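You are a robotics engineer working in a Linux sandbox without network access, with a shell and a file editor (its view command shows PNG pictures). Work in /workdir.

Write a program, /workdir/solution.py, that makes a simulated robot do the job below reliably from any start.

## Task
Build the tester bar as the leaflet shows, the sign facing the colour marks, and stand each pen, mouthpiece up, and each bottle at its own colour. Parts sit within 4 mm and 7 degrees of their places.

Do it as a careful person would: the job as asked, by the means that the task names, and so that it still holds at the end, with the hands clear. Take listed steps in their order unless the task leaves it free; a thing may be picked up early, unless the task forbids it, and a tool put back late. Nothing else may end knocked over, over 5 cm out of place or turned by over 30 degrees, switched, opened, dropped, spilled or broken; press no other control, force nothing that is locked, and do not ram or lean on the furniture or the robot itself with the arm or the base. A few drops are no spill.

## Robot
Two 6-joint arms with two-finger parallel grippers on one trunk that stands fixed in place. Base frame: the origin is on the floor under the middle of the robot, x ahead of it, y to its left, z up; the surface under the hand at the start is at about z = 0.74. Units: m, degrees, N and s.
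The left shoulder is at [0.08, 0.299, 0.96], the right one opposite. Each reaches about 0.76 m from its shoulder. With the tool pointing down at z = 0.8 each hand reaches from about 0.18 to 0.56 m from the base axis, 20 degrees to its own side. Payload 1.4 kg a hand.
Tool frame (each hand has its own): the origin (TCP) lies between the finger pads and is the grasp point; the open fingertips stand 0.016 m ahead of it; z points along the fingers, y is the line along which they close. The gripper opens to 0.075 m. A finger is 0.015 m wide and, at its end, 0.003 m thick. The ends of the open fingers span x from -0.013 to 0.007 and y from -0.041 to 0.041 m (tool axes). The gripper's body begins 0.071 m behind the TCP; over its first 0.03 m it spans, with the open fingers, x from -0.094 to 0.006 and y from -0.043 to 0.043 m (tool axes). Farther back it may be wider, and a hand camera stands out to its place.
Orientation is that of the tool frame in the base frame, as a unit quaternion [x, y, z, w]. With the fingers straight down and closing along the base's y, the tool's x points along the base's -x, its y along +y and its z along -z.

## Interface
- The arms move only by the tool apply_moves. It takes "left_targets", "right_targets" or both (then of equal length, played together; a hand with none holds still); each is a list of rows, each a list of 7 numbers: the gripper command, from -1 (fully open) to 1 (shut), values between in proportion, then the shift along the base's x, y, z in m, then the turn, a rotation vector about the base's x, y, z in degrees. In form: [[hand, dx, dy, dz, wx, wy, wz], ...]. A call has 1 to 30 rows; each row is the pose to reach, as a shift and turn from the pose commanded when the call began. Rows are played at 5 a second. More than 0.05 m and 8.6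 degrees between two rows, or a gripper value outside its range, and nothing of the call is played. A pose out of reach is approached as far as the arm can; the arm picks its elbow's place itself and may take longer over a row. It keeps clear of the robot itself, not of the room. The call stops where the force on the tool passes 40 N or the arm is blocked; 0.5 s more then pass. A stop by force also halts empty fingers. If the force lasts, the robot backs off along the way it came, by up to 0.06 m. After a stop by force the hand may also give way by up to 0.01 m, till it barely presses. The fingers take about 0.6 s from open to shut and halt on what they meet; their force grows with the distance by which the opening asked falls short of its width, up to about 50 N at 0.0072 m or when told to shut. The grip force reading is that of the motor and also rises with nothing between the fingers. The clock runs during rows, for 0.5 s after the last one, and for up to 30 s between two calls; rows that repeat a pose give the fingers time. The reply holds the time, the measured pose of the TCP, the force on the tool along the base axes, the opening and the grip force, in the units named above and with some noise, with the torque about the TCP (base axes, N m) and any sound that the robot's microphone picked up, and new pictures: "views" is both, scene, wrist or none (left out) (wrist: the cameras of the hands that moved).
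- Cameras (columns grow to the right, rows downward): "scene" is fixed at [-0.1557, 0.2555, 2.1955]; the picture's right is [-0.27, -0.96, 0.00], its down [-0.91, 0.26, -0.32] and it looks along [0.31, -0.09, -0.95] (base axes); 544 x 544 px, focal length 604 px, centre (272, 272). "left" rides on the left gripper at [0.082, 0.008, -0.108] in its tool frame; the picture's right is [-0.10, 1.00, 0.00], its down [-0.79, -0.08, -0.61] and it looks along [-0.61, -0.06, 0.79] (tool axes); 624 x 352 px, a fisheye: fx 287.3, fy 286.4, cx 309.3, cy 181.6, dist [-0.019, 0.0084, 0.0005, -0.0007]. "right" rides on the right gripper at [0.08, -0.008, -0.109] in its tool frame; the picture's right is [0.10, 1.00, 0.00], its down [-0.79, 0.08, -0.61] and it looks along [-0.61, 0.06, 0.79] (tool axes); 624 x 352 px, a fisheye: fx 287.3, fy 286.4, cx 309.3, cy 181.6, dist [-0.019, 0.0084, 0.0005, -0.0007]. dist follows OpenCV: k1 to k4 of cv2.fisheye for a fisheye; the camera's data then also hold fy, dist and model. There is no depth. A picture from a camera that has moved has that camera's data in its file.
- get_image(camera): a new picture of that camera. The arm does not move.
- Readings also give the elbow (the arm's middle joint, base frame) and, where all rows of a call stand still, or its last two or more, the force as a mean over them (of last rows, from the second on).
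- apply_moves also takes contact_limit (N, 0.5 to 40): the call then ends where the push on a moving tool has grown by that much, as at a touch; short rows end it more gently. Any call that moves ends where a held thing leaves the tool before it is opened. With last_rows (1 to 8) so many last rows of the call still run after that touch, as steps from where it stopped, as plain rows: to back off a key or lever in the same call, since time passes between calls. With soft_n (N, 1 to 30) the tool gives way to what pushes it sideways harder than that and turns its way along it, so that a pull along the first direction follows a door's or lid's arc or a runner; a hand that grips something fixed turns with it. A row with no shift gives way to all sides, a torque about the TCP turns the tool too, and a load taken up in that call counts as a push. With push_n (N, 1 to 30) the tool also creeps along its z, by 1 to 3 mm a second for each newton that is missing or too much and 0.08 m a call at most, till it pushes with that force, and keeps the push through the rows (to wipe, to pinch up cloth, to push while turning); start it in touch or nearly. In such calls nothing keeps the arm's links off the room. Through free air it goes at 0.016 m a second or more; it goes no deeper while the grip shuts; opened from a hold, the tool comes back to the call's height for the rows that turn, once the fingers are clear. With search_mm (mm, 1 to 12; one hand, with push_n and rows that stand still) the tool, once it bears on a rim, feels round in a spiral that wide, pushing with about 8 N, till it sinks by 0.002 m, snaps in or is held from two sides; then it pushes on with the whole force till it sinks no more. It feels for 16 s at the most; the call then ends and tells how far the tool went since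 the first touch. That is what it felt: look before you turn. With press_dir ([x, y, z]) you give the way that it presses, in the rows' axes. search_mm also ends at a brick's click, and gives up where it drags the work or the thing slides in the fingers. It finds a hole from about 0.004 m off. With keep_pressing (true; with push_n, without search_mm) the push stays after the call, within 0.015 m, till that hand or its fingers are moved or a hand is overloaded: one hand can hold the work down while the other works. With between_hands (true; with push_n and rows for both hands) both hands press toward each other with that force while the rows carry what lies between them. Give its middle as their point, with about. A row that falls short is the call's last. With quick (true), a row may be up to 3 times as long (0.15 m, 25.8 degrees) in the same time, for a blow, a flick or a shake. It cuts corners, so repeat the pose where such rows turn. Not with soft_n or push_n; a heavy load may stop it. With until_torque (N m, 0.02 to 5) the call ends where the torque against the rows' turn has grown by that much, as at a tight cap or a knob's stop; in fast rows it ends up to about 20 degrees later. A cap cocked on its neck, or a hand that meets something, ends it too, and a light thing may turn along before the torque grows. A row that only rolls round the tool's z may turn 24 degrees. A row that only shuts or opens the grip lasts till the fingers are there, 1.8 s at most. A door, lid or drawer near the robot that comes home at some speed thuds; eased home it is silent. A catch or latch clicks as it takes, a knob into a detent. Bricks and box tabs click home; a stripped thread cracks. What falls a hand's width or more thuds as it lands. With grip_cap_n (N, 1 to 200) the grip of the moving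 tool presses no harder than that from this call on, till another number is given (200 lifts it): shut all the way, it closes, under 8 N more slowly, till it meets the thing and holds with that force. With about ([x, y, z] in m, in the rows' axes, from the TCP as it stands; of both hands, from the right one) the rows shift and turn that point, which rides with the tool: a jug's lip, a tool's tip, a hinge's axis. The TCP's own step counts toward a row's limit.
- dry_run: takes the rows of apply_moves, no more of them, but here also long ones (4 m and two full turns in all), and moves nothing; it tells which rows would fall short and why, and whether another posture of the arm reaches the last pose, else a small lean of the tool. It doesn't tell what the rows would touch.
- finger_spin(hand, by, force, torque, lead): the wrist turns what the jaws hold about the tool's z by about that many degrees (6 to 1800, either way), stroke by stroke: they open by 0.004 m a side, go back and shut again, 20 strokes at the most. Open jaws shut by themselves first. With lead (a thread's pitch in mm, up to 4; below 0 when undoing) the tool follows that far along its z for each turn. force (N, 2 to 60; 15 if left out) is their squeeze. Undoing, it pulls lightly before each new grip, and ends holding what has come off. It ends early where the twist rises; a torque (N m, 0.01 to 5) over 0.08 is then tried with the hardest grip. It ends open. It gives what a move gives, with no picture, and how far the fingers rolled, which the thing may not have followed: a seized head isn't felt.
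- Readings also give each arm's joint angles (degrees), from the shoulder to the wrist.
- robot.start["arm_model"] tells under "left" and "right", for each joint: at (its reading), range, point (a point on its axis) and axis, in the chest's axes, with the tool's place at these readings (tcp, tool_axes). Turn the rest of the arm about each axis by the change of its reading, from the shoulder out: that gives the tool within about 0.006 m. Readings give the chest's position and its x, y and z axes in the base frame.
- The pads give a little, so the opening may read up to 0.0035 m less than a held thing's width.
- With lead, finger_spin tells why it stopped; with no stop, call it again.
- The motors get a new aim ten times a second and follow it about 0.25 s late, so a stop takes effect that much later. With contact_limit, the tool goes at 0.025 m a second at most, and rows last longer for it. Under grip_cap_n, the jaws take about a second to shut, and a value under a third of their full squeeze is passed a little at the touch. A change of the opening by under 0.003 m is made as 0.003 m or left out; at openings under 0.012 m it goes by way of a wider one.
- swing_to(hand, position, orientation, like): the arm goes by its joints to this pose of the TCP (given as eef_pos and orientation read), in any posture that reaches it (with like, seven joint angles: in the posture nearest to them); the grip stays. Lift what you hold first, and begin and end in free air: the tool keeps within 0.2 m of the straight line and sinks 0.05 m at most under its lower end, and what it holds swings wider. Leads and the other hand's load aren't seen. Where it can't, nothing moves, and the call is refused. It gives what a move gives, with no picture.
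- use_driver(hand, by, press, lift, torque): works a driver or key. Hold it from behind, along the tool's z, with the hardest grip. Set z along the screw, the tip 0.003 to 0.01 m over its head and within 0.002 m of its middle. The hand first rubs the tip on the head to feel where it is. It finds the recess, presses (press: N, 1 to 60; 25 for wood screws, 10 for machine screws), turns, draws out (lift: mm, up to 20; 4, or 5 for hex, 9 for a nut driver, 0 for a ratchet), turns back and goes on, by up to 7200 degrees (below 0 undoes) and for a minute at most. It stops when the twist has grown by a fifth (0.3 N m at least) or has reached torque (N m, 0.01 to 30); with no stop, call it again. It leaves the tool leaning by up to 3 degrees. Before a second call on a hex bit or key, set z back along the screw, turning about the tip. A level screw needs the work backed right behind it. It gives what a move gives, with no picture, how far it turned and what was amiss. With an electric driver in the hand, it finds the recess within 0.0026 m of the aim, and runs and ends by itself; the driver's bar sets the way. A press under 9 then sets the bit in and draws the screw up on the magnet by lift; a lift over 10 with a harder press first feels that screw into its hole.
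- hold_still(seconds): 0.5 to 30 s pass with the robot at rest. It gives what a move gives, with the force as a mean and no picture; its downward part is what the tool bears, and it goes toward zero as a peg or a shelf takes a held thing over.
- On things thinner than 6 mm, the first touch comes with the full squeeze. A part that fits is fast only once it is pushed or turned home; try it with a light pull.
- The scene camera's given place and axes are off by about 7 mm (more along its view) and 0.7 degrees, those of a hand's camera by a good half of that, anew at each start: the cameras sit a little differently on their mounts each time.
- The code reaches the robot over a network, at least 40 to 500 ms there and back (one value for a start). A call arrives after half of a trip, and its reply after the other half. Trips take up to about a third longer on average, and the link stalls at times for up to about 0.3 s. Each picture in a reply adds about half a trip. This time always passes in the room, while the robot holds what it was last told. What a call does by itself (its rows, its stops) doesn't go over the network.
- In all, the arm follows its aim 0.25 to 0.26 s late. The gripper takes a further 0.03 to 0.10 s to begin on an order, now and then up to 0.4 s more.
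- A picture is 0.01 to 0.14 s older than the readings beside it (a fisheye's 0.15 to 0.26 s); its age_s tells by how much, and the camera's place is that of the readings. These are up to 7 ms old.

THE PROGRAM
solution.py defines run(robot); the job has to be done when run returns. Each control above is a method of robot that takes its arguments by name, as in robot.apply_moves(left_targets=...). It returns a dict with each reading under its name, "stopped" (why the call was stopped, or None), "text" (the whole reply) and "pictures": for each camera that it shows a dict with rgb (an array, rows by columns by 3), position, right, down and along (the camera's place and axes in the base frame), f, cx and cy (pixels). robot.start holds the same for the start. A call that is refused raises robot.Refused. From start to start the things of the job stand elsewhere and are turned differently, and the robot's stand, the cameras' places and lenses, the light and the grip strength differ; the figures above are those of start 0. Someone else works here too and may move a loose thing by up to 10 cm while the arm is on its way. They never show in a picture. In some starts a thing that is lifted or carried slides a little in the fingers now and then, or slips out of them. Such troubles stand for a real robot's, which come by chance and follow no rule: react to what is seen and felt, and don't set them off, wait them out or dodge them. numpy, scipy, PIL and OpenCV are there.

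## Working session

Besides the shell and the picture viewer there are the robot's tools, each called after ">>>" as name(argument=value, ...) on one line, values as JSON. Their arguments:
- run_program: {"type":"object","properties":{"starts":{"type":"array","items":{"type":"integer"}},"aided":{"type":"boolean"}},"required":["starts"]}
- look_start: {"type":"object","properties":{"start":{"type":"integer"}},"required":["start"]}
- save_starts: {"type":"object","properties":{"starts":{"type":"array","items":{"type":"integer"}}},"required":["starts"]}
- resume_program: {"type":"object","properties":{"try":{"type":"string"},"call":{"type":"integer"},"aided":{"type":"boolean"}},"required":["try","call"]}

Start 0 reads:
time_s: 0.0
left_eef_pos: [0.3059, 0.285, 1.0173]
left_orientation: [0.001, 1.0, -0.004, -0.011]
left_wrist_force: [-0.9, 0.6, -1.3]
left_wrist_torque: [-0.04, 0.01, 0.02]
left_grip_width: 0.075
left_gripper_force: 0.0
left_joint angles: [2.6, 5.6, 0.0, 90.5, 85.1, 89.5, 2.6]
left_elbow: [0.1061, 0.2981, 1.223]
right_eef_pos: [0.3022, -0.3931, 0.9582]
right_orientation: [0.001, 1.0, -0.004, -0.005]
right_wrist_force: [-0.2, -0.7, -0.8]
right_wrist_torque: [-0.02, -0.02, 0.0]
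right_grip_width: 0.075
right_gripper_force: 0.0
right_joint angles: [-17.7, 6.9, 0.0, 102.3, 71.2, 90.6, -17.6]
right_elbow: [0.1091, -0.316, 1.222]
chest position: [0.0002, -0.0001, 0.9602]
chest axes: [[1.0, -0.0002, 0.0], [0.0002, 1.0, 0.0], [0.0, 0.0, 1.0]]
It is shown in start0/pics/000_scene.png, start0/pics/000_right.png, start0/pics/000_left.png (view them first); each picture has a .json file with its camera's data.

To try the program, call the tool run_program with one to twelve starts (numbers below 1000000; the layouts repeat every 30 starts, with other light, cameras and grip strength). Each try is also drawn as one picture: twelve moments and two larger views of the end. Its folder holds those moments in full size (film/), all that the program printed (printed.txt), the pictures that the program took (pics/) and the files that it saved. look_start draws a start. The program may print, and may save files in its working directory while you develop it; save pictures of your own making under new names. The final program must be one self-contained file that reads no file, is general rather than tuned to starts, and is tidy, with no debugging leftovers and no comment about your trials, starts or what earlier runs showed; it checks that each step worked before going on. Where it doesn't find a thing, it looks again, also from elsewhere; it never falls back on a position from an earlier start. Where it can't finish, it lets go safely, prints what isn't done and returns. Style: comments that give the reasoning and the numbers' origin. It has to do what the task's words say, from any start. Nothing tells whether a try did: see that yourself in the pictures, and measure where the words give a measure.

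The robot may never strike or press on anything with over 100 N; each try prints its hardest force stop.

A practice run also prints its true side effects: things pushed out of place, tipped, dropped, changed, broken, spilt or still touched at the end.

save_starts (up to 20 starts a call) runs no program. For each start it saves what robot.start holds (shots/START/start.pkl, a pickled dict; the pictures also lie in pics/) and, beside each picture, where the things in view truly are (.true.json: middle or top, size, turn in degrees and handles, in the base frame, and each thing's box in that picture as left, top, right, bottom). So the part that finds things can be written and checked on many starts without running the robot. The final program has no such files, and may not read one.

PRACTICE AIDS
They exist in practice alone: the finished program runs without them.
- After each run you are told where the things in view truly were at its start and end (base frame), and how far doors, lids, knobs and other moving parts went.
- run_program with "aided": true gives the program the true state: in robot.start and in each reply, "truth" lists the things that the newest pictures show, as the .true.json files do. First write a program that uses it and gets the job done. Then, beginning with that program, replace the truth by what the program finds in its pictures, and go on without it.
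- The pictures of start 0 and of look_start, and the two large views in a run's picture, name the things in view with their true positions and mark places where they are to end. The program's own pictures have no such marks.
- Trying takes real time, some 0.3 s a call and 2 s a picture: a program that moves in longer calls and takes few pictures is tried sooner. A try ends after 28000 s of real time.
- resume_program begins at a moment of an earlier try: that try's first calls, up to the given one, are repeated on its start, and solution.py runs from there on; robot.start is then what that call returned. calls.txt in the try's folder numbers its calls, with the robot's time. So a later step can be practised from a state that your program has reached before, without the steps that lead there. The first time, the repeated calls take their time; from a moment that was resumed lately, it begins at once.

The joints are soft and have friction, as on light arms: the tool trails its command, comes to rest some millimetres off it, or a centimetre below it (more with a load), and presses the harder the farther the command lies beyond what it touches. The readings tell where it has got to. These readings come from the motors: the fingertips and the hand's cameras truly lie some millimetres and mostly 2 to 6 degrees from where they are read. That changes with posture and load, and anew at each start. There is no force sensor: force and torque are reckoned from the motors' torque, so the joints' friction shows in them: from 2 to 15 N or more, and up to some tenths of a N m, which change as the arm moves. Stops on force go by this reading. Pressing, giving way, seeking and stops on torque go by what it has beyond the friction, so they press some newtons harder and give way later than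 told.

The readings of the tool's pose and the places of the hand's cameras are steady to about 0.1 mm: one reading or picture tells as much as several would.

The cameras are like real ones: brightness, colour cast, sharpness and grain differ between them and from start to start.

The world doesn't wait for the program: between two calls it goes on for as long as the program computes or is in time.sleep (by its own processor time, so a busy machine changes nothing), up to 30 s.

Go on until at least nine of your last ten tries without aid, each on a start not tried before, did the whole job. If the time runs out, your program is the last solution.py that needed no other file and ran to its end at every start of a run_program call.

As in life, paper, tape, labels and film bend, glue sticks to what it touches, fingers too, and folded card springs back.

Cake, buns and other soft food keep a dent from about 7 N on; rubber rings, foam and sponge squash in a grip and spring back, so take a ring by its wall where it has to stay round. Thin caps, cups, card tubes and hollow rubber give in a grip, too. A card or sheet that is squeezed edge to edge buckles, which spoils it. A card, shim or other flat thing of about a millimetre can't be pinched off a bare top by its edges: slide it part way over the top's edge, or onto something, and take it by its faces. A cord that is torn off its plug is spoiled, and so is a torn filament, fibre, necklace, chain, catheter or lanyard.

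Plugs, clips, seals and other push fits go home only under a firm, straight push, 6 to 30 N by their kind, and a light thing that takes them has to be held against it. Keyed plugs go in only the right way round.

```bash
cd /workdir; ls -laR . | head -60; cat start0/pics/*.json; nproc; free -g; python3 -c "import cv2, scipy, numpy; print(cv2.__version__, scipy.__version__, numpy.__version__)"; python3 --version; pip list 2>/dev/null
```

```text
.:
total 16
drwxr-xr-x  4 agent agent 4096 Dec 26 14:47 .
drwxr-xr-x 22 root  root  4096 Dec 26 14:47 ..
drwxr-xr-x  2 agent agent 4096 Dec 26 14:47 pics
drwxr-xr-x  3 agent agent 4096 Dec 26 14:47 start0

./pics:
total 8
drwxr-xr-x 2 agent agent 4096 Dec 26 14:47 .
drwxr-xr-x 4 agent agent 4096 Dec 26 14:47 ..

./start0:
total 12
drwxr-xr-x 3 agent agent 4096 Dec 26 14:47 .
drwxr-xr-x 4 agent agent 4096 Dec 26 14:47 ..
drwxr-xr-x 2 agent agent 4096 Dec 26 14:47 pics

./start0/pics:
total 1124
drwxr-xr-x 2 agent agent   4096 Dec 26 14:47 .
drwxr-xr-x 3 agent agent   4096 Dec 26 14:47 ..
-rw-r--r-- 1 agent agent    275 Jan  1  1970 000_left.json
-rw-r--r-- 1 agent agent 329511 Jan  1  1970 000_left.png
-rw-r--r-- 1 agent agent    276 Jan  1  1970 000_right.json
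-rw-r--r-- 1 agent agent 316157 Jan  1  1970 000_right.png
-rw-r--r-- 1 agent agent    198 Jan  1  1970 000_scene.json
-rw-r--r-- 1 agent agent 475687 Jan  1  1970 000_scene.png
{"position": [0.2264, 0.2942, 1.1272], "right": [0.0987, 0.9951, -0.0115], "down": [0.8001, -0.0724, 0.5955], "along": [0.5917, -0.068, -0.8033], "f": 287.3, "cx": 309.3, "cy": 181.6, "fy": 286.4, "dist": [-0.019, 0.0084, 0.0005, -0.0007], "model": "fisheye", "age_s": 0.179}{"position": [0.2244, -0.4007, 1.0692], "right": [-0.0954, 0.9954, -0.0076], "down": [0.7937, 0.0807, 0.6029], "along": [0.6008, 0.0514, -0.7977], "f": 287.3, "cx": 309.3, "cy": 181.6, "fy": 286.4, "dist": [-0.019, 0.0084, 0.0005, -0.0007], "model": "fisheye", "age_s": 0.228}{"position": [-0.1557, 0.2555, 2.1955], "right": [-0.2701, -0.9628, 0.0], "down": [-0.9112, 0.2556, -0.323], "along": [0.311, -0.0872, -0.9464], "f": 604.1, "cx": 272.0, "cy": 272.0, "age_s": 0.049}2
               total        used        free      shared  buff/cache   available
Mem:               3           0           3           0           0           3
Swap:              0           0           0
4.12.0 1.16.1 2.3.5
Python 3.13.15
```

View /workdir/start0/pics/000_scene.png

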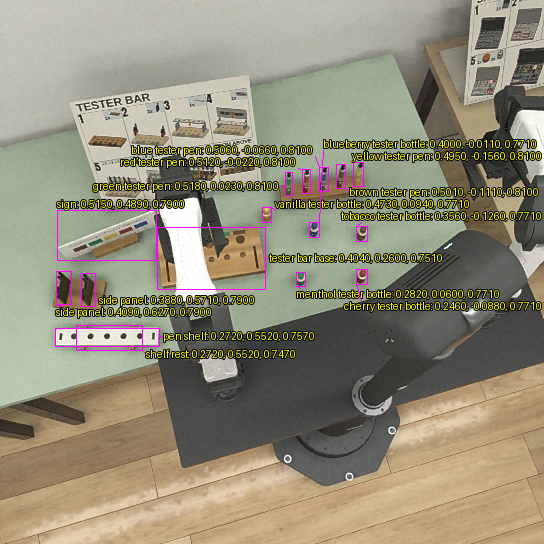

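View /workdir/start0/pics/000_right.png

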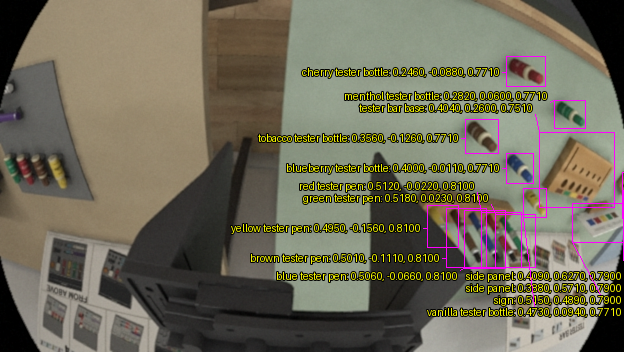

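View /workdir/start0/pics/000_left.png

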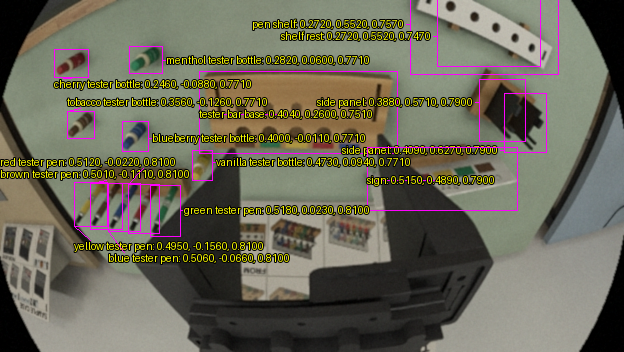

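>>> save_starts(starts=[0,1,2,3,4,5,6,7,8,9,10,11,12,13,14,15,16,17,18,19])

```text
shots/0: start.pkl, pics/000_scene.true.json, pics/000_right.true.json, pics/000_left.true.json
shots/1: start.pkl, pics/000_scene.true.json, pics/000_right.true.json, pics/000_left.true.json
shots/2: start.pkl, pics/000_scene.true.json, pics/000_right.true.json, pics/000_left.true.json
shots/3: start.pkl, pics/000_scene.true.json, pics/000_right.true.json, pics/000_left.true.json
shots/4: start.pkl, pics/000_scene.true.json, pics/000_right.true.json, pics/000_left.true.json
shots/5: start.pkl, pics/000_scene.true.json, pics/000_right.true.json, pics/000_left.true.json
shots/6: start.pkl, pics/000_scene.true.json, pics/000_right.true.json, pics/000_left.true.json
shots/7: start.pkl, pics/000_scene.true.json, pics/000_right.true.json, pics/000_left.true.json
shots/8: start.pkl, pics/000_scene.true.json, pics/000_right.true.json, pics/000_left.true.json
shots/9: start.pkl, pics/000_scene.true.json, pics/000_right.true.json, pics/000_left.true.json
shots/10: start.pkl, pics/000_scene.true.json, pics/000_right.true.json, pics/000_left.true.json
shots/11: start.pkl, pics/000_scene.true.json, pics/000_right.true.json, pics/000_left.true.json
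shots/12: start.pkl, pics/000_scene.true.json, pics/000_right.true.json, pics/000_left.true.json
shots/13: start.pkl, pics/000_scene.true.json, pics/000_right.true.json, pics/000_left.true.json
shots/14: start.pkl, pics/000_scene.true.json, pics/000_right.true.json, pics/000_left.true.json
shots/15: start.pkl, pics/000_scene.true.json, pics/000_right.true.json, pics/000_left.true.json
shots/16: start.pkl, pics/000_scene.true.json, pics/000_right.true.json, pics/000_left.true.json
shots/17: start.pkl, pics/000_scene.true.json, pics/000_right.true.json, pics/000_left.true.json
shots/18: start.pkl, pics/000_scene.true.json, pics/000_right.true.json, pics/000_left.true.json
shots/19: start.pkl, pics/000_scene.true.json, pics/000_right.true.json, pics/000_left.true.json
```

>>> look_start(start=1)

```text
time_s: 0.0
left_eef_pos: [0.2808, 0.4379, 0.9843]
left_orientation: [-0.002, 1.0, 0.007, 0.0]
left_wrist_force: [0.0, -0.9, 0.7]
left_wrist_torque: [0.02, -0.01, -0.03]
left_grip_width: 0.0749
left_gripper_force: 0.1
left_joint angles: [-27.1, 5.4, 0.0, 98.0, 76.3, 90.8, -26.8]
left_elbow: [0.1002, 0.32, 1.2229]
right_eef_pos: [0.2976, -0.5524, 0.9621]
right_orientation: [0.002, 1.0, -0.009, 0.001]
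right_wrist_force: [-0.7, -1.4, -0.1]
right_wrist_torque: [-0.04, 0.02, -0.01]
right_grip_width: 0.0749
right_gripper_force: 0.1
right_joint angles: [-41.6, 22.9, 0.0, 81.0, 75.3, 90.7, -41.3]
right_elbow: [0.1521, -0.3822, 1.2031]
chest position: [0.0, -0.0001, 0.9599]
chest axes: [[1.0, -0.0002, 0.0], [0.0002, 1.0, 0.0], [0.0, 0.0, 1.0]]
pictures: runs/002_start1/pics/000_scene.png, runs/002_start1/pics/000_right.png, runs/002_start1/pics/000_left.png
```

>>> save_starts(starts=[20,21,22,23,24,25,26,27,28,29])

```text
shots/20: start.pkl, pics/000_scene.true.json, pics/000_right.true.json, pics/000_left.true.json
shots/21: start.pkl, pics/000_scene.true.json, pics/000_right.true.json, pics/000_left.true.json
shots/22: start.pkl, pics/000_scene.true.json, pics/000_right.true.json, pics/000_left.true.json
shots/23: start.pkl, pics/000_scene.true.json, pics/000_right.true.json, pics/000_left.true.json
shots/24: start.pkl, pics/000_scene.true.json, pics/000_right.true.json, pics/000_left.true.json
shots/25: start.pkl, pics/000_scene.true.json, pics/000_right.true.json, pics/000_left.true.json
shots/26: start.pkl, pics/000_scene.true.json, pics/000_right.true.json, pics/000_left.true.json
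shots/27: start.pkl, pics/000_scene.true.json, pics/000_right.true.json, pics/000_left.true.json
shots/28: start.pkl, pics/000_scene.true.json, pics/000_right.true.json, pics/000_left.true.json
shots/29: start.pkl, pics/000_scene.true.json, pics/000_right.true.json, pics/000_left.true.json
```

```bash
cd /workdir; ls -R shots/0 runs; cat shots/0/pics/000_scene.true.json; echo; python3 -c "
import pickle
d=pickle.load(open('shots/0/start.pkl','rb'))
for k,v in d.items():
    if k=='pictures':
        for c,p in v.items(): print(c,{a:(b if a!='rgb' else b.shape) for a,b in p.items()})
    else: print(k,repr(v))
"
```

```text
runs:
002_start1

runs/002_start1:
pics

runs/002_start1/pics:
000_left.json
000_left.png
000_right.json
000_right.png
000_scene.json
000_scene.png

shots/0:
pics
start.pkl

shots/0/pics:
000_left.json
000_left.png
000_left.true.json
000_right.json
000_right.png
000_right.true.json
000_scene.json
000_scene.png
000_scene.true.json
{"time_s": 0.0, "things": [{"name": "tester bar base", "centre": [0.404, 0.26, 0.751], "size": [0.26, 0.12, 0.022], "yaw": 83.0, "tilt": 0, "foot_top_z": [0.74, 0.761], "box": [157, 227, 265, 289]}, {"name": "side panel", "centre": [0.409, 0.627, 0.79], "size": [0.006, 0.06, 0.088], "yaw": -111.0, "tilt": 0, "foot_top_z": [0.746, 0.834], "box": [56, 271, 71, 304]}, {"name": "side panel", "centre": [0.388, 0.571, 0.79], "size": [0.006, 0.06, 0.088], "yaw": -111.0, "tilt": 0, "foot_top_z": [0.746, 0.834], "box": [81, 273, 95, 306]}, {"name": "pen shelf", "centre": [0.272, 0.552, 0.757], "size": [0.248, 0.042, 0.006], "yaw": -106.0, "tilt": 0, "foot_top_z": [0.754, 0.76], "box": [55, 328, 159, 346]}, {"name": "sign", "centre": [0.515, 0.489, 0.79], "size": [0.248, 0.004, 0.088], "yaw": -82.0, "tilt": 2, "foot_top_z": [0.746, 0.834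], "box": [57, 210, 156, 260]}, {"name": "brown tester pen", "centre": [0.501, -0.111, 0.81], "size": [0.014, 0.014, 0.128], "yaw": 83.0, "tilt": 0, "foot_top_z": [0.746, 0.874], "box": [336, 164, 345, 188]}, {"name": "tobacco tester bottle", "centre": [0.356, -0.126, 0.771], "size": [0.022, 0.022, 0.062], "yaw": -65.0, "tilt": 0, "foot_top_z": [0.74, 0.802], "box": [356, 226, 367, 241]}, {"name": "green tester pen", "centre": [0.518, 0.023, 0.81], "size": [0.014, 0.014, 0.128], "yaw": 83.0, "tilt": 0, "foot_top_z": [0.746, 0.874], "box": [285, 172, 292, 195]}, {"name": "menthol tester bottle", "centre": [0.282, 0.06, 0.771], "size": [0.022, 0.022, 0.062], "yaw": -105.0, "tilt": 0, "foot_top_z": [0.74, 0.802], "box": [296, 272, 305, 286]}, {"name": "yellow tester pen", "centre": [0.495, -0.156, 0.81], "size": [0.014, 0.014, 0.128], "yaw": 83.0, "tilt": 0, "foot_top_z": [0.746, 0.874], "box": [353, 162, 363, 186]}, {"name": "vanilla tester bottle", "centre": [0.473, 0.094, 0.771], "size": [0.022, 0.022, 0.062], "yaw": -2.0, "tilt": 0, "foot_top_z": [0.74, 0.802], "box": [262, 207, 271, 222]}, {"name": "red tester pen", "centre": [0.512, -0.022, 0.81], "size": [0.014, 0.014, 0.128], "yaw": 83.0, "tilt": 0, "foot_top_z": [0.746, 0.874], "box": [302, 169, 310, 193]}, {"name": "cherry tester bottle", "centre": [0.246, -0.088, 0.771], "size": [0.022, 0.022, 0.062], "yaw": -165.0, "tilt": 0, "foot_top_z": [0.74, 0.802], "box": [356, 269, 367, 284]}, {"name": "blue tester pen", "centre": [0.506, -0.066, 0.81], "size": [0.014, 0.014, 0.128], "yaw": 83.0, "tilt": 0, "foot_top_z": [0.746, 0.874], "box": [319, 167, 328, 191]}, {"name": "blueberry tester bottle", "centre": [0.4, -0.011, 0.771], "size": [0.022, 0.022, 0.062], "yaw": 156.0, "tilt": 0, "foot_top_z": [0.74, 0.802], "box":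 [309, 222, 319, 237]}, {"name": "shelf rest", "centre": [0.272, 0.552, 0.747], "size": [0.16, 0.06, 0.014], "yaw": -106.0, "tilt": 0, "foot_top_z": [0.74, 0.754], "box": [76, 325, 142, 350]}]}
stopped None
text 'time_s: 0.0\nleft_eef_pos: [0.3059, 0.285, 1.0173]\nleft_orientation: [0.001, 1.0, -0.004, -0.011]\nleft_wrist_force: [-0.9, 0.6, -1.3]\nleft_wrist_torque: [-0.04, 0.01, 0.02]\nleft_grip_width: 0.075\nleft_gripper_force: 0.0\nleft_joint angles: [2.6, 5.6, 0.0, 90.5, 85.1, 89.5, 2.6]\nleft_elbow: [0.1061, 0.2981, 1.223]\nright_eef_pos: [0.3022, -0.3931, 0.9582]\nright_orientation: [0.001, 1.0, -0.004, -0.005]\nright_wrist_force: [-0.2, -0.7, -0.8]\nright_wrist_torque: [-0.02, -0.02, 0.0]\nright_grip_width: 0.075\nright_gripper_force: 0.0\nright_joint angles: [-17.7, 6.9, 0.0, 102.3, 71.2, 90.6, -17.6]\nright_elbow: [0.1091, -0.316, 1.222]\nchest position: [0.0002, -0.0001, 0.9602]\nchest axes: [[1.0, -0.0002, 0.0], [0.0002, 1.0, 0.0], [0.0, 0.0, 1.0]]'
time_s 0.0
left_eef_pos [0.3059, 0.285, 1.0173]
left_orientation [0.001, 1.0, -0.004, -0.011]
left_wrist_force [-0.9, 0.6, -1.3]
left_wrist_torque [-0.04, 0.01, 0.02]
left_grip_width 0.075
left_gripper_force 0.0
left_joint angles [2.6, 5.6, 0.0, 90.5, 85.1, 89.5, 2.6]
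left_elbow [0.1061, 0.2981, 1.223]
right_eef_pos [0.3022, -0.3931, 0.9582]
right_orientation [0.001, 1.0, -0.004, -0.005]
right_wrist_force [-0.2, -0.7, -0.8]
right_wrist_torque [-0.02, -0.02, 0.0]
right_grip_width 0.075
right_gripper_force 0.0
right_joint angles [-17.7, 6.9, 0.0, 102.3, 71.2, 90.6, -17.6]
right_elbow [0.1091, -0.316, 1.222]
chest position [0.0002, -0.0001, 0.9602]
chest axes [[1.0, -0.0002, 0.0], [0.0002, 1.0, 0.0], [0.0, 0.0, 1.0]]
scene {'position': array([-0.1557,  0.2555,  2.1955]), 'right': array([-0.2701, -0.9628,  0.    ]), 'down': array([-0.9112,  0.2556, -0.323 ]), 'along': array([ 0.311 , -0.0872, -0.9464]), 'f': 604.1, 'cx': 272.0, 'cy': 272.0, 'age_s': 0.049, 'rgb': (544, 544, 3)}
right {'position': array([ 0.2244, -0.4007,  1.0692]), 'right': array([-0.0954,  0.9954, -0.0076]), 'down': array([0.7937, 0.0807, 0.6029]), 'along': array([ 0.6008,  0.0514, -0.7977]), 'f': 287.3, 'cx': 309.3, 'cy': 181.6, 'fy': 286.4, 'dist': array([-0.019 ,  0.0084,  0.0005, -0.0007]), 'model': 'fisheye', 'age_s': 0.228, 'rgb': (352, 624, 3)}
left {'position': array([0.2264, 0.2942, 1.1272]), 'right': array([ 0.0987,  0.9951, -0.0115]), 'down': array([ 0.8001, -0.0724,  0.5955]), 'along': array([ 0.5917, -0.068 , -0.8033]), 'f': 287.3, 'cx': 309.3, 'cy': 181.6, 'fy': 286.4, 'dist': array([-0.019 ,  0.0084,  0.0005, -0.0007]), 'model': 'fisheye', 'age_s': 0.179, 'rgb': (352, 624, 3)}
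arm_model {'left': {'at': [2.63, 5.56, 0.0, 90.55, 85.13, 89.46, 2.56], 'range': [[-148.0, 173.0], [-88.0, 118.0], [0.0, 0.0], [2.0, 175.0], [-88.0, 88.0], [2.0, 178.0], [-118.0, 118.0]], 'point': [[0.06, 0.3, -0.0409], [0.08, 0.2991, 0.0], [0.08, 0.2991, 0.0], [0.1055, 0.2979, 0.2628], [0.3552, 0.2864, 0.2964], [0.3931, 0.2847, 0.2215], [0.3529, 0.2862, 0.1871]], 'axis': [[0.0, 0.0, -1.0], [0.046, 0.9989, 0.0], [0.0, 0.0, 0.0], [0.046, 0.9989, 0.0], [0.046, 0.9989, 0.0], [0.9987, -0.0459, -0.0216], [0.022, 0.0084, 0.9997]], 'slides': [False, False, False, False, False, False, False], 'tcp': [0.306, 0.2852, 0.0571], 'tool_axes': [[-0.9998, 0.0013, 0.022], [0.0011, 1.0, -0.0084], [-0.022, -0.0084, -0.9997]]}, 'right': {'at': [-17.71, 6.95, 0.0, 102.31, 71.2, 90.62, -17.6], 'range': [[-148.0, 173.0], [-88.0, 118.0], [0.0, 0.0], [2.0, 175.0], [-88.0, 88.0], [2.0, 178.0], [-118.0, 118.0]], 'point': [[0.06, -0.3, -0.0409], [0.0791, -0.3061, 0.0], [0.0791, -0.3061, 0.0], [0.1095, -0.3158, 0.2621], [0.3487, -0.3922, 0.2379], [0.3857, -0.404, 0.1636], [0.3477, -0.3923, 0.1286]], 'axis': [[0.0, 0.0, 1.0], [0.3042, 0.9526, 0.0], [0.0, 0.0, 0.0], [0.3042, 0.9526, 0.0], [0.3042, 0.9526, 0.0], [-0.9526, 0.3042, 0.008], [-0.0109, -0.0079, -0.9999]], 'slides': [False, False, False, False, False, False, False], 'tcp': [0.3023, -0.3932, -0.0019], 'tool_axes': [[-0.9999, 0.002, 0.0109], [0.0019, 1.0, -0.008], [-0.0109, -0.0079, -0.9999]]}}
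```

View /workdir/runs/002_start1/pics/000_scene.png

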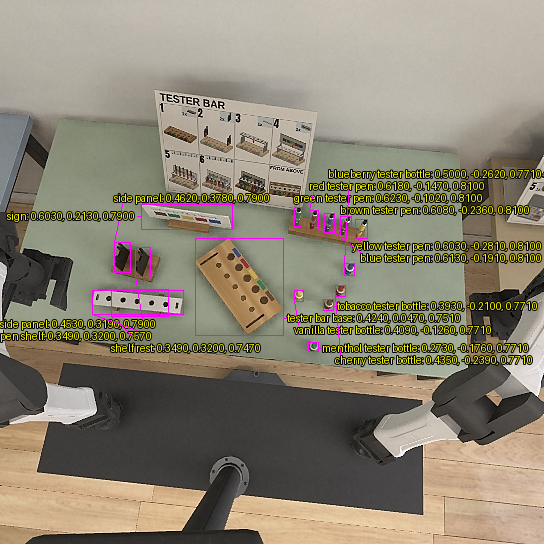

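```bash
cd /workdir; mkdir -p v; cat > mont.py <<'E'
import pickle, numpy as np, cv2, json
ims=[]
for s in range(30):
    d=pickle.load(open(f'shots/{s}/start.pkl','rb'))
    im=d['pictures']['scene']['rgb'][...,::-1].copy()
    cv2.putText(im,str(s),(5,25),0,0.9,(0,0,255),2)
    ims.append(im)
for k in range(5):
    m=np.vstack([np.hstack(ims[k*6+r*3:k*6+r*3+3]) for r in range(2)])
    cv2.imwrite(f'v/mont{k}.png',m)
d=pickle.load(open(f'shots/1/start.pkl','rb'))
im=d['pictures']['scene']['rgb'][...,::-1]
cv2.imwrite('v/s1.png',cv2.resize(im[80:360,80:390],None,fx=4.5,fy=4.5,interpolation=cv2.INTER_CUBIC))
E
python3 mont.py
```

```text
(no output)
```

View /workdir/v/s1.png

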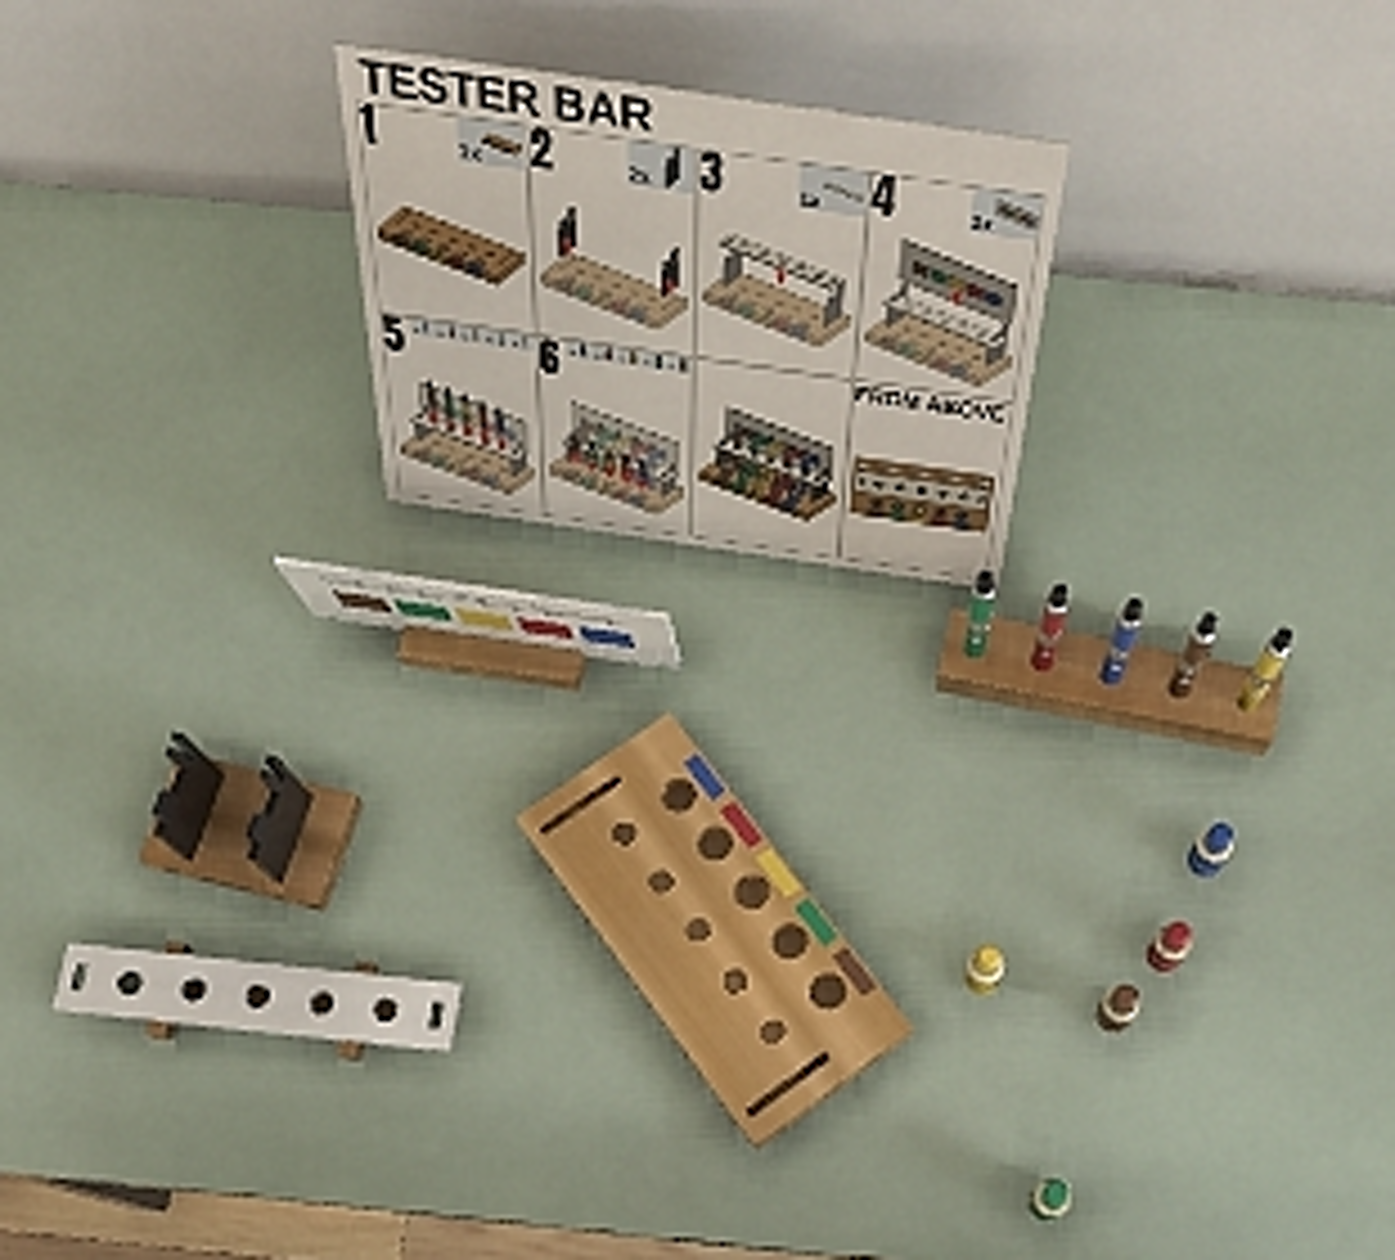

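View /workdir/v/mont0.png

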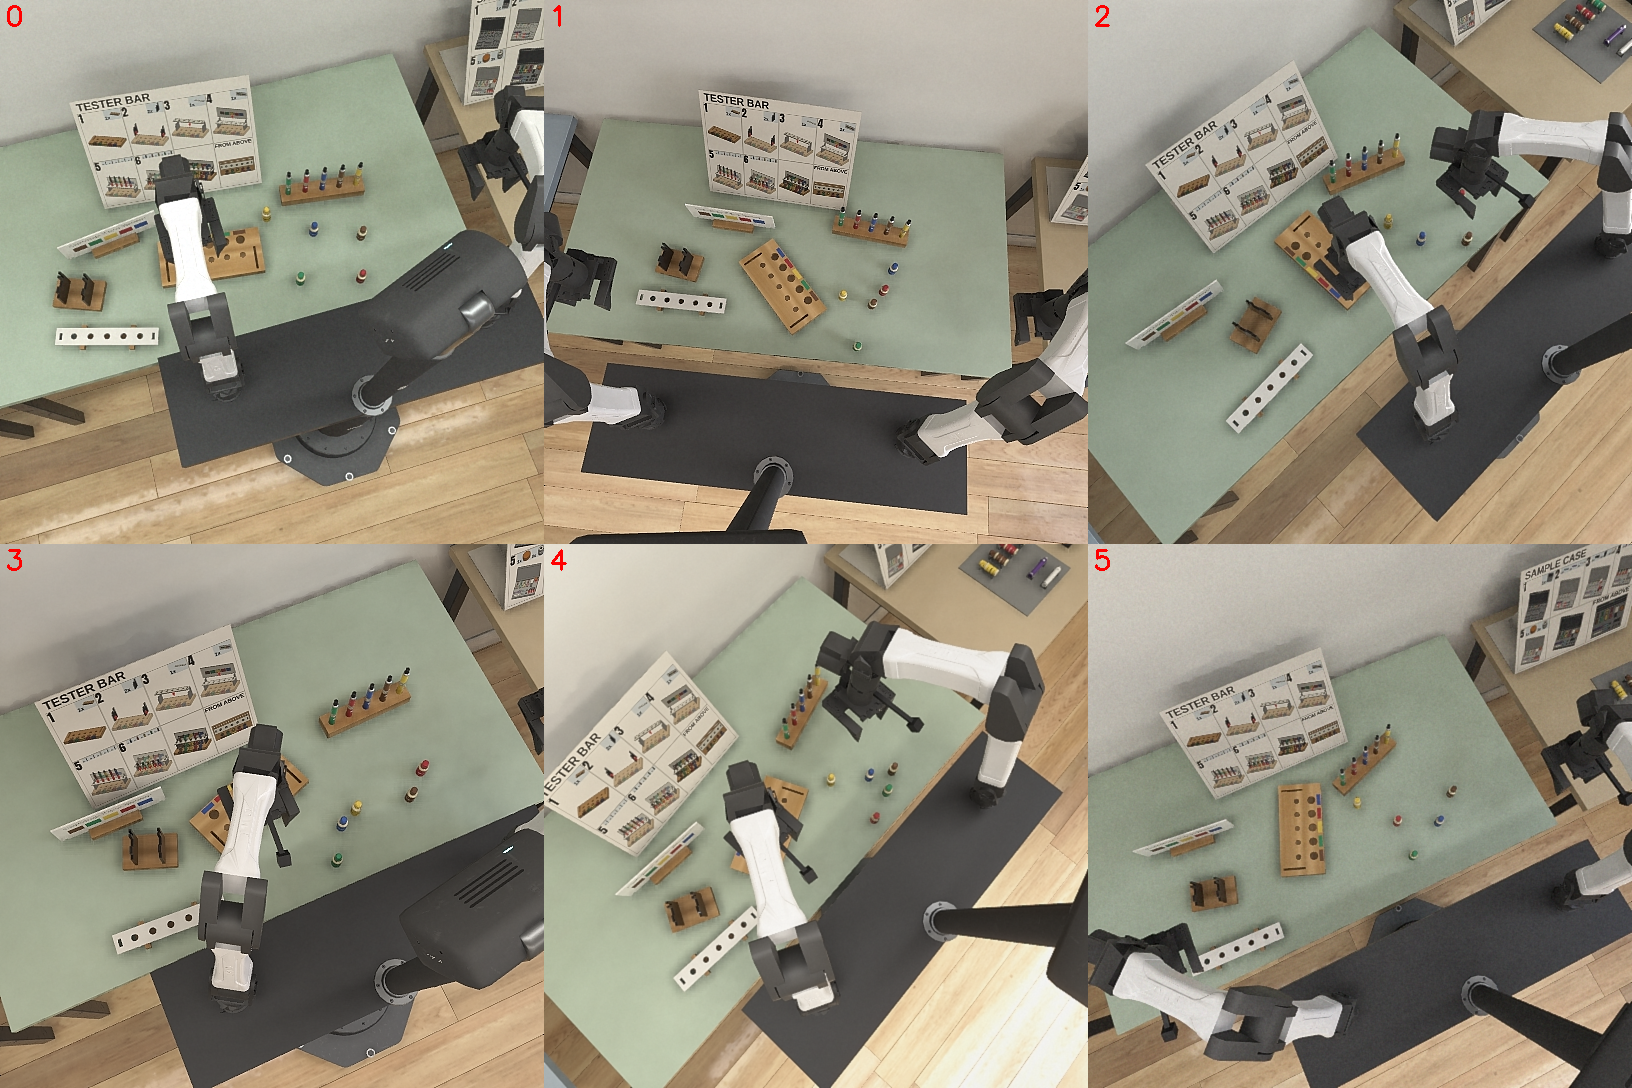

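```bash
cd /workdir; cat > lay.py <<'E'
import pickle, numpy as np, json
for s in range(30):
    d=pickle.load(open(f'shots/{s}/start.pkl','rb'))
    th={}
    for c in ['scene','left','right']:
        for t in json.load(open(f'shots/{s}/pics/000_{c}.true.json'))['things']:
            th[(t['name'],tuple(t['centre']))]=t
    def f(n): return ' '.join('(%.2f %.2f %4d)'%(t['centre'][0],t['centre'][1],t['yaw']) for k,t in th.items() if n==k[0])
    b=np.array([t['centre'] for k,t in th.items() if 'bottle' in k[0]])
    print(s,'base',f('tester bar base'),'pan',f('side panel'),'shelf',f('pen shelf'),'sign',f('sign'),'pens',f('green tester pen'),f('yellow tester pen'),'bot',b.min(0)[:2].round(2),b.max(0)[:2].round(2),len(th), [t['centre'][2] for k,t in th.items() if 'base' in k[0]])
E
python3 lay.py
```

```text
0 base (0.40 0.26   83) pan (0.41 0.63 -111) (0.39 0.57 -111) shelf (0.27 0.55 -106) sign (0.52 0.49  -82) pens (0.52 0.02   83) (0.49 -0.16   83) bot [ 0.25 -0.13] [0.47 0.09] 16 [0.751]
1 base (0.42 0.05   43) pan (0.46 0.38  -99) (0.45 0.32  -99) shelf (0.35 0.32  -90) sign (0.60 0.21  -93) pens (0.62 -0.10   84) (0.60 -0.28   84) bot [ 0.27 -0.26] [ 0.5  -0.13] 16 [0.751]
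2 base (0.53 0.19 -177) pan (0.51 0.46  -72) (0.53 0.40  -72) shelf (0.38 0.50  -87) sign (0.66 0.55  -96) pens (0.67 0.03   71) (0.61 -0.14   71) bot [ 0.32 -0.18] [0.49 0.07] 16 [0.751]
3 base (0.44 0.10  111) pan (0.43 0.38 -110) (0.41 0.32 -110) shelf (0.25 0.37  -93) sign (0.52 0.40  -90) pens (0.54 -0.15   92) (0.55 -0.33   92) bot [ 0.24 -0.29] [ 0.35 -0.02] 16 [0.751]
4 base (0.41 0.09  113) pan (0.43 0.40 -117) (0.40 0.35 -117) shelf (0.30 0.39  -95) sign (0.55 0.33  -94) pens (0.55 -0.12  104) (0.59 -0.29  104) bot [ 0.22 -0.24] [ 0.38 -0.11] 16 [0.751]
5 base (0.52 0.22  -21) pan (0.47 0.54 -104) (0.45 0.48 -104) shelf (0.30 0.50  -92) sign (0.62 0.51  -95) pens (0.59 0.06  111) (0.66 -0.10  111) bot [ 0.32 -0.21] [0.52 0.05] 16 [0.751]
6 base (0.35 0.25  -18) pan (0.36 0.53  -68) (0.38 0.48  -68) shelf (0.23 0.51  -91) sign (0.52 0.52  -91) pens (0.51 0.05   80) (0.48 -0.13   80) bot [ 0.23 -0.18] [ 0.41 -0.  ] 16 [0.751]
7 base (0.36 0.18  -93) pan (0.42 0.55  -78) (0.43 0.49  -78) shelf (0.24 0.46  -85) sign (0.53 0.45  -98) pens (0.49 -0.06   86) (0.48 -0.24   86) bot [ 0.23 -0.25] [0.47 0.1 ] 16 [0.751]
8 base (0.46 0.09  -13) pan (0.41 0.40 -108) (0.40 0.34 -108) shelf (0.25 0.40  -92) sign (0.57 0.40  -67) pens (0.59 -0.08   72) (0.54 -0.25   72) bot [ 0.22 -0.31] [ 0.54 -0.05] 16 [0.751]
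9 base (0.51 0.10   68) pan (0.40 0.42  -66) (0.43 0.36  -66) shelf (0.30 0.39  -81) sign (0.58 0.43 -100) pens (0.57 -0.13   67) (0.50 -0.30   67) bot [ 0.27 -0.27] [ 0.41 -0.09] 16 [0.751]
10 base (0.39 0.23   15) pan (0.39 0.56  -68) (0.41 0.51  -68) shelf (0.28 0.52  -91) sign (0.53 0.54  -90) pens (0.52 0.02   96) (0.54 -0.16   96) bot [ 0.29 -0.12] [0.48 0.08] 16 [0.751]
11 base (0.46 0.14   12) pan (0.39 0.44  -76) (0.40 0.38  -76) shelf (0.23 0.34  -87) sign (0.49 0.40  -82) pens (0.51 -0.06   88) (0.50 -0.24   88) bot [ 0.22 -0.26] [0.45 0.  ] 16 [0.751]
12 base (0.52 0.02   -4) pan (0.51 0.37 -108) (0.49 0.32 -108) shelf (0.39 0.38  -87) sign (0.64 0.23  -91) pens (0.61 -0.15  100) (0.65 -0.33  100) bot [ 0.4  -0.35] [ 0.52 -0.09] 16 [0.751]
13 base (0.50 0.23  -23) pan (0.47 0.48 -106) (0.46 0.42 -106) shelf (0.34 0.54 -108) sign (0.61 0.52  -89) pens (0.50 0.07  110) (0.57 -0.09  110) bot [ 0.33 -0.26] [0.5  0.02] 16 [0.751]
14 base (0.38 0.16   99) pan (0.42 0.50  -85) (0.42 0.44  -85) shelf (0.27 0.47  -72) sign (0.56 0.48  -86) pens (0.50 -0.01  110) (0.56 -0.17  110) bot [ 0.31 -0.28] [ 0.44 -0.05] 16 [0.751]
15 base (0.46 0.15 -167) pan (0.45 0.40  -72) (0.47 0.35  -72) shelf (0.30 0.46  -89) sign (0.57 0.48  -76) pens (0.58 -0.02  102) (0.62 -0.20  102) bot [ 0.3  -0.28] [0.56 0.03] 16 [0.751]
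16 base (0.39 0.28   -5) pan (0.41 0.53  -62) (0.43 0.48  -62) shelf (0.27 0.54 -107) sign (0.53 0.54  -87) pens (0.52 0.03  115) (0.59 -0.13  115) bot [ 0.26 -0.18] [0.45 0.12] 16 [0.751]
17 base (0.39 0.11  105) pan (0.47 0.40  -91) (0.47 0.34  -91) shelf (0.38 0.51  -93) sign (0.59 0.47  -81) pens (0.59 -0.09   84) (0.57 -0.27   84) bot [ 0.28 -0.28] [0.61 0.03] 16 [0.751]
18 base (0.38 0.09 -153) pan (0.41 0.39  -96) (0.41 0.33  -96) shelf (0.28 0.37 -112) sign (0.58 0.34  -75) pens (0.43 -0.07  126) (0.54 -0.22  126) bot [ 0.23 -0.38] [ 0.35 -0.15] 16 [0.751]
19 base (0.35 0.23   10) pan (0.35 0.53  -84) (0.36 0.47  -84) shelf (0.23 0.46  -99) sign (0.44 0.47  -92) pens (0.48 0.01  104) (0.52 -0.17  104) bot [ 0.2  -0.23] [ 0.4  -0.07] 16 [0.751]
20 base (0.47 0.16 -160) pan (0.47 0.47 -113) (0.44 0.42 -113) shelf (0.32 0.43  -72) sign (0.58 0.46  -92) pens (0.60 -0.03   88) (0.60 -0.21   88) bot [ 0.38 -0.25] [0.5 0. ] 16 [0.751]
21 base (0.50 0.22 -135) pan (0.51 0.47  -94) (0.51 0.41  -94) shelf (0.37 0.54  -78) sign (0.64 0.54  -94) pens (0.67 0.01   78) (0.63 -0.17   78) bot [ 0.4  -0.14] [0.52 0.05] 16 [0.751]
22 base (0.48 0.10  144) pan (0.44 0.38  -69) (0.47 0.32  -69) shelf (0.33 0.44  -98) sign (0.58 0.40  -92) pens (0.56 -0.10   90) (0.56 -0.28   90) bot [ 0.34 -0.34] [ 0.45 -0.07] 16 [0.751]
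23 base (0.46 0.14   12) pan (0.42 0.52 -106) (0.41 0.46 -106) shelf (0.26 0.47  -82) sign (0.55 0.39  -76) pens (0.54 -0.00   95) (0.55 -0.18   95) bot [ 0.27 -0.28] [0.45 0.07] 16 [0.751]
24 base (0.45 0.26    7) pan (0.41 0.44  -94) (0.41 0.38  -94) shelf (0.28 0.51 -106) sign (0.58 0.50  -88) pens (0.57 0.03  102) (0.61 -0.14  102) bot [ 0.24 -0.14] [0.4  0.08] 16 [0.751]
25 base (0.35 0.15    6) pan (0.43 0.43  -96) (0.43 0.37  -96) shelf (0.26 0.40  -73) sign (0.56 0.37  -75) pens (0.58 -0.01   99) (0.61 -0.19   99) bot [ 0.3  -0.18] [ 0.48 -0.01] 16 [0.751]
26 base (0.38 0.11   63) pan (0.44 0.38  -91) (0.44 0.32  -91) shelf (0.27 0.40 -100) sign (0.56 0.36  -85) pens (0.56 -0.05  104) (0.60 -0.23  104) bot [ 0.29 -0.23] [ 0.49 -0.08] 16 [0.751]
27 base (0.52 0.15  175) pan (0.51 0.47  -95) (0.50 0.41  -95) shelf (0.37 0.42  -88) sign (0.65 0.47  -74) pens (0.58 -0.03   98) (0.61 -0.21   98) bot [ 0.36 -0.18] [0.48 0.02] 16 [0.751]
28 base (0.36 0.05 -130) pan (0.38 0.36  -92) (0.38 0.30  -92) shelf (0.28 0.36  -80) sign (0.49 0.38  -89) pens (0.56 -0.17   70) (0.50 -0.34   70) bot [ 0.21 -0.36] [ 0.4  -0.12] 16 [0.751]
29 base (0.42 0.08   30) pan (0.42 0.46 -100) (0.41 0.40 -100) shelf (0.30 0.38  -85) sign (0.51 0.36  -98) pens (0.56 -0.14   83) (0.54 -0.32   83) bot [ 0.32 -0.4 ] [ 0.42 -0.14] 16 [0.751]
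```

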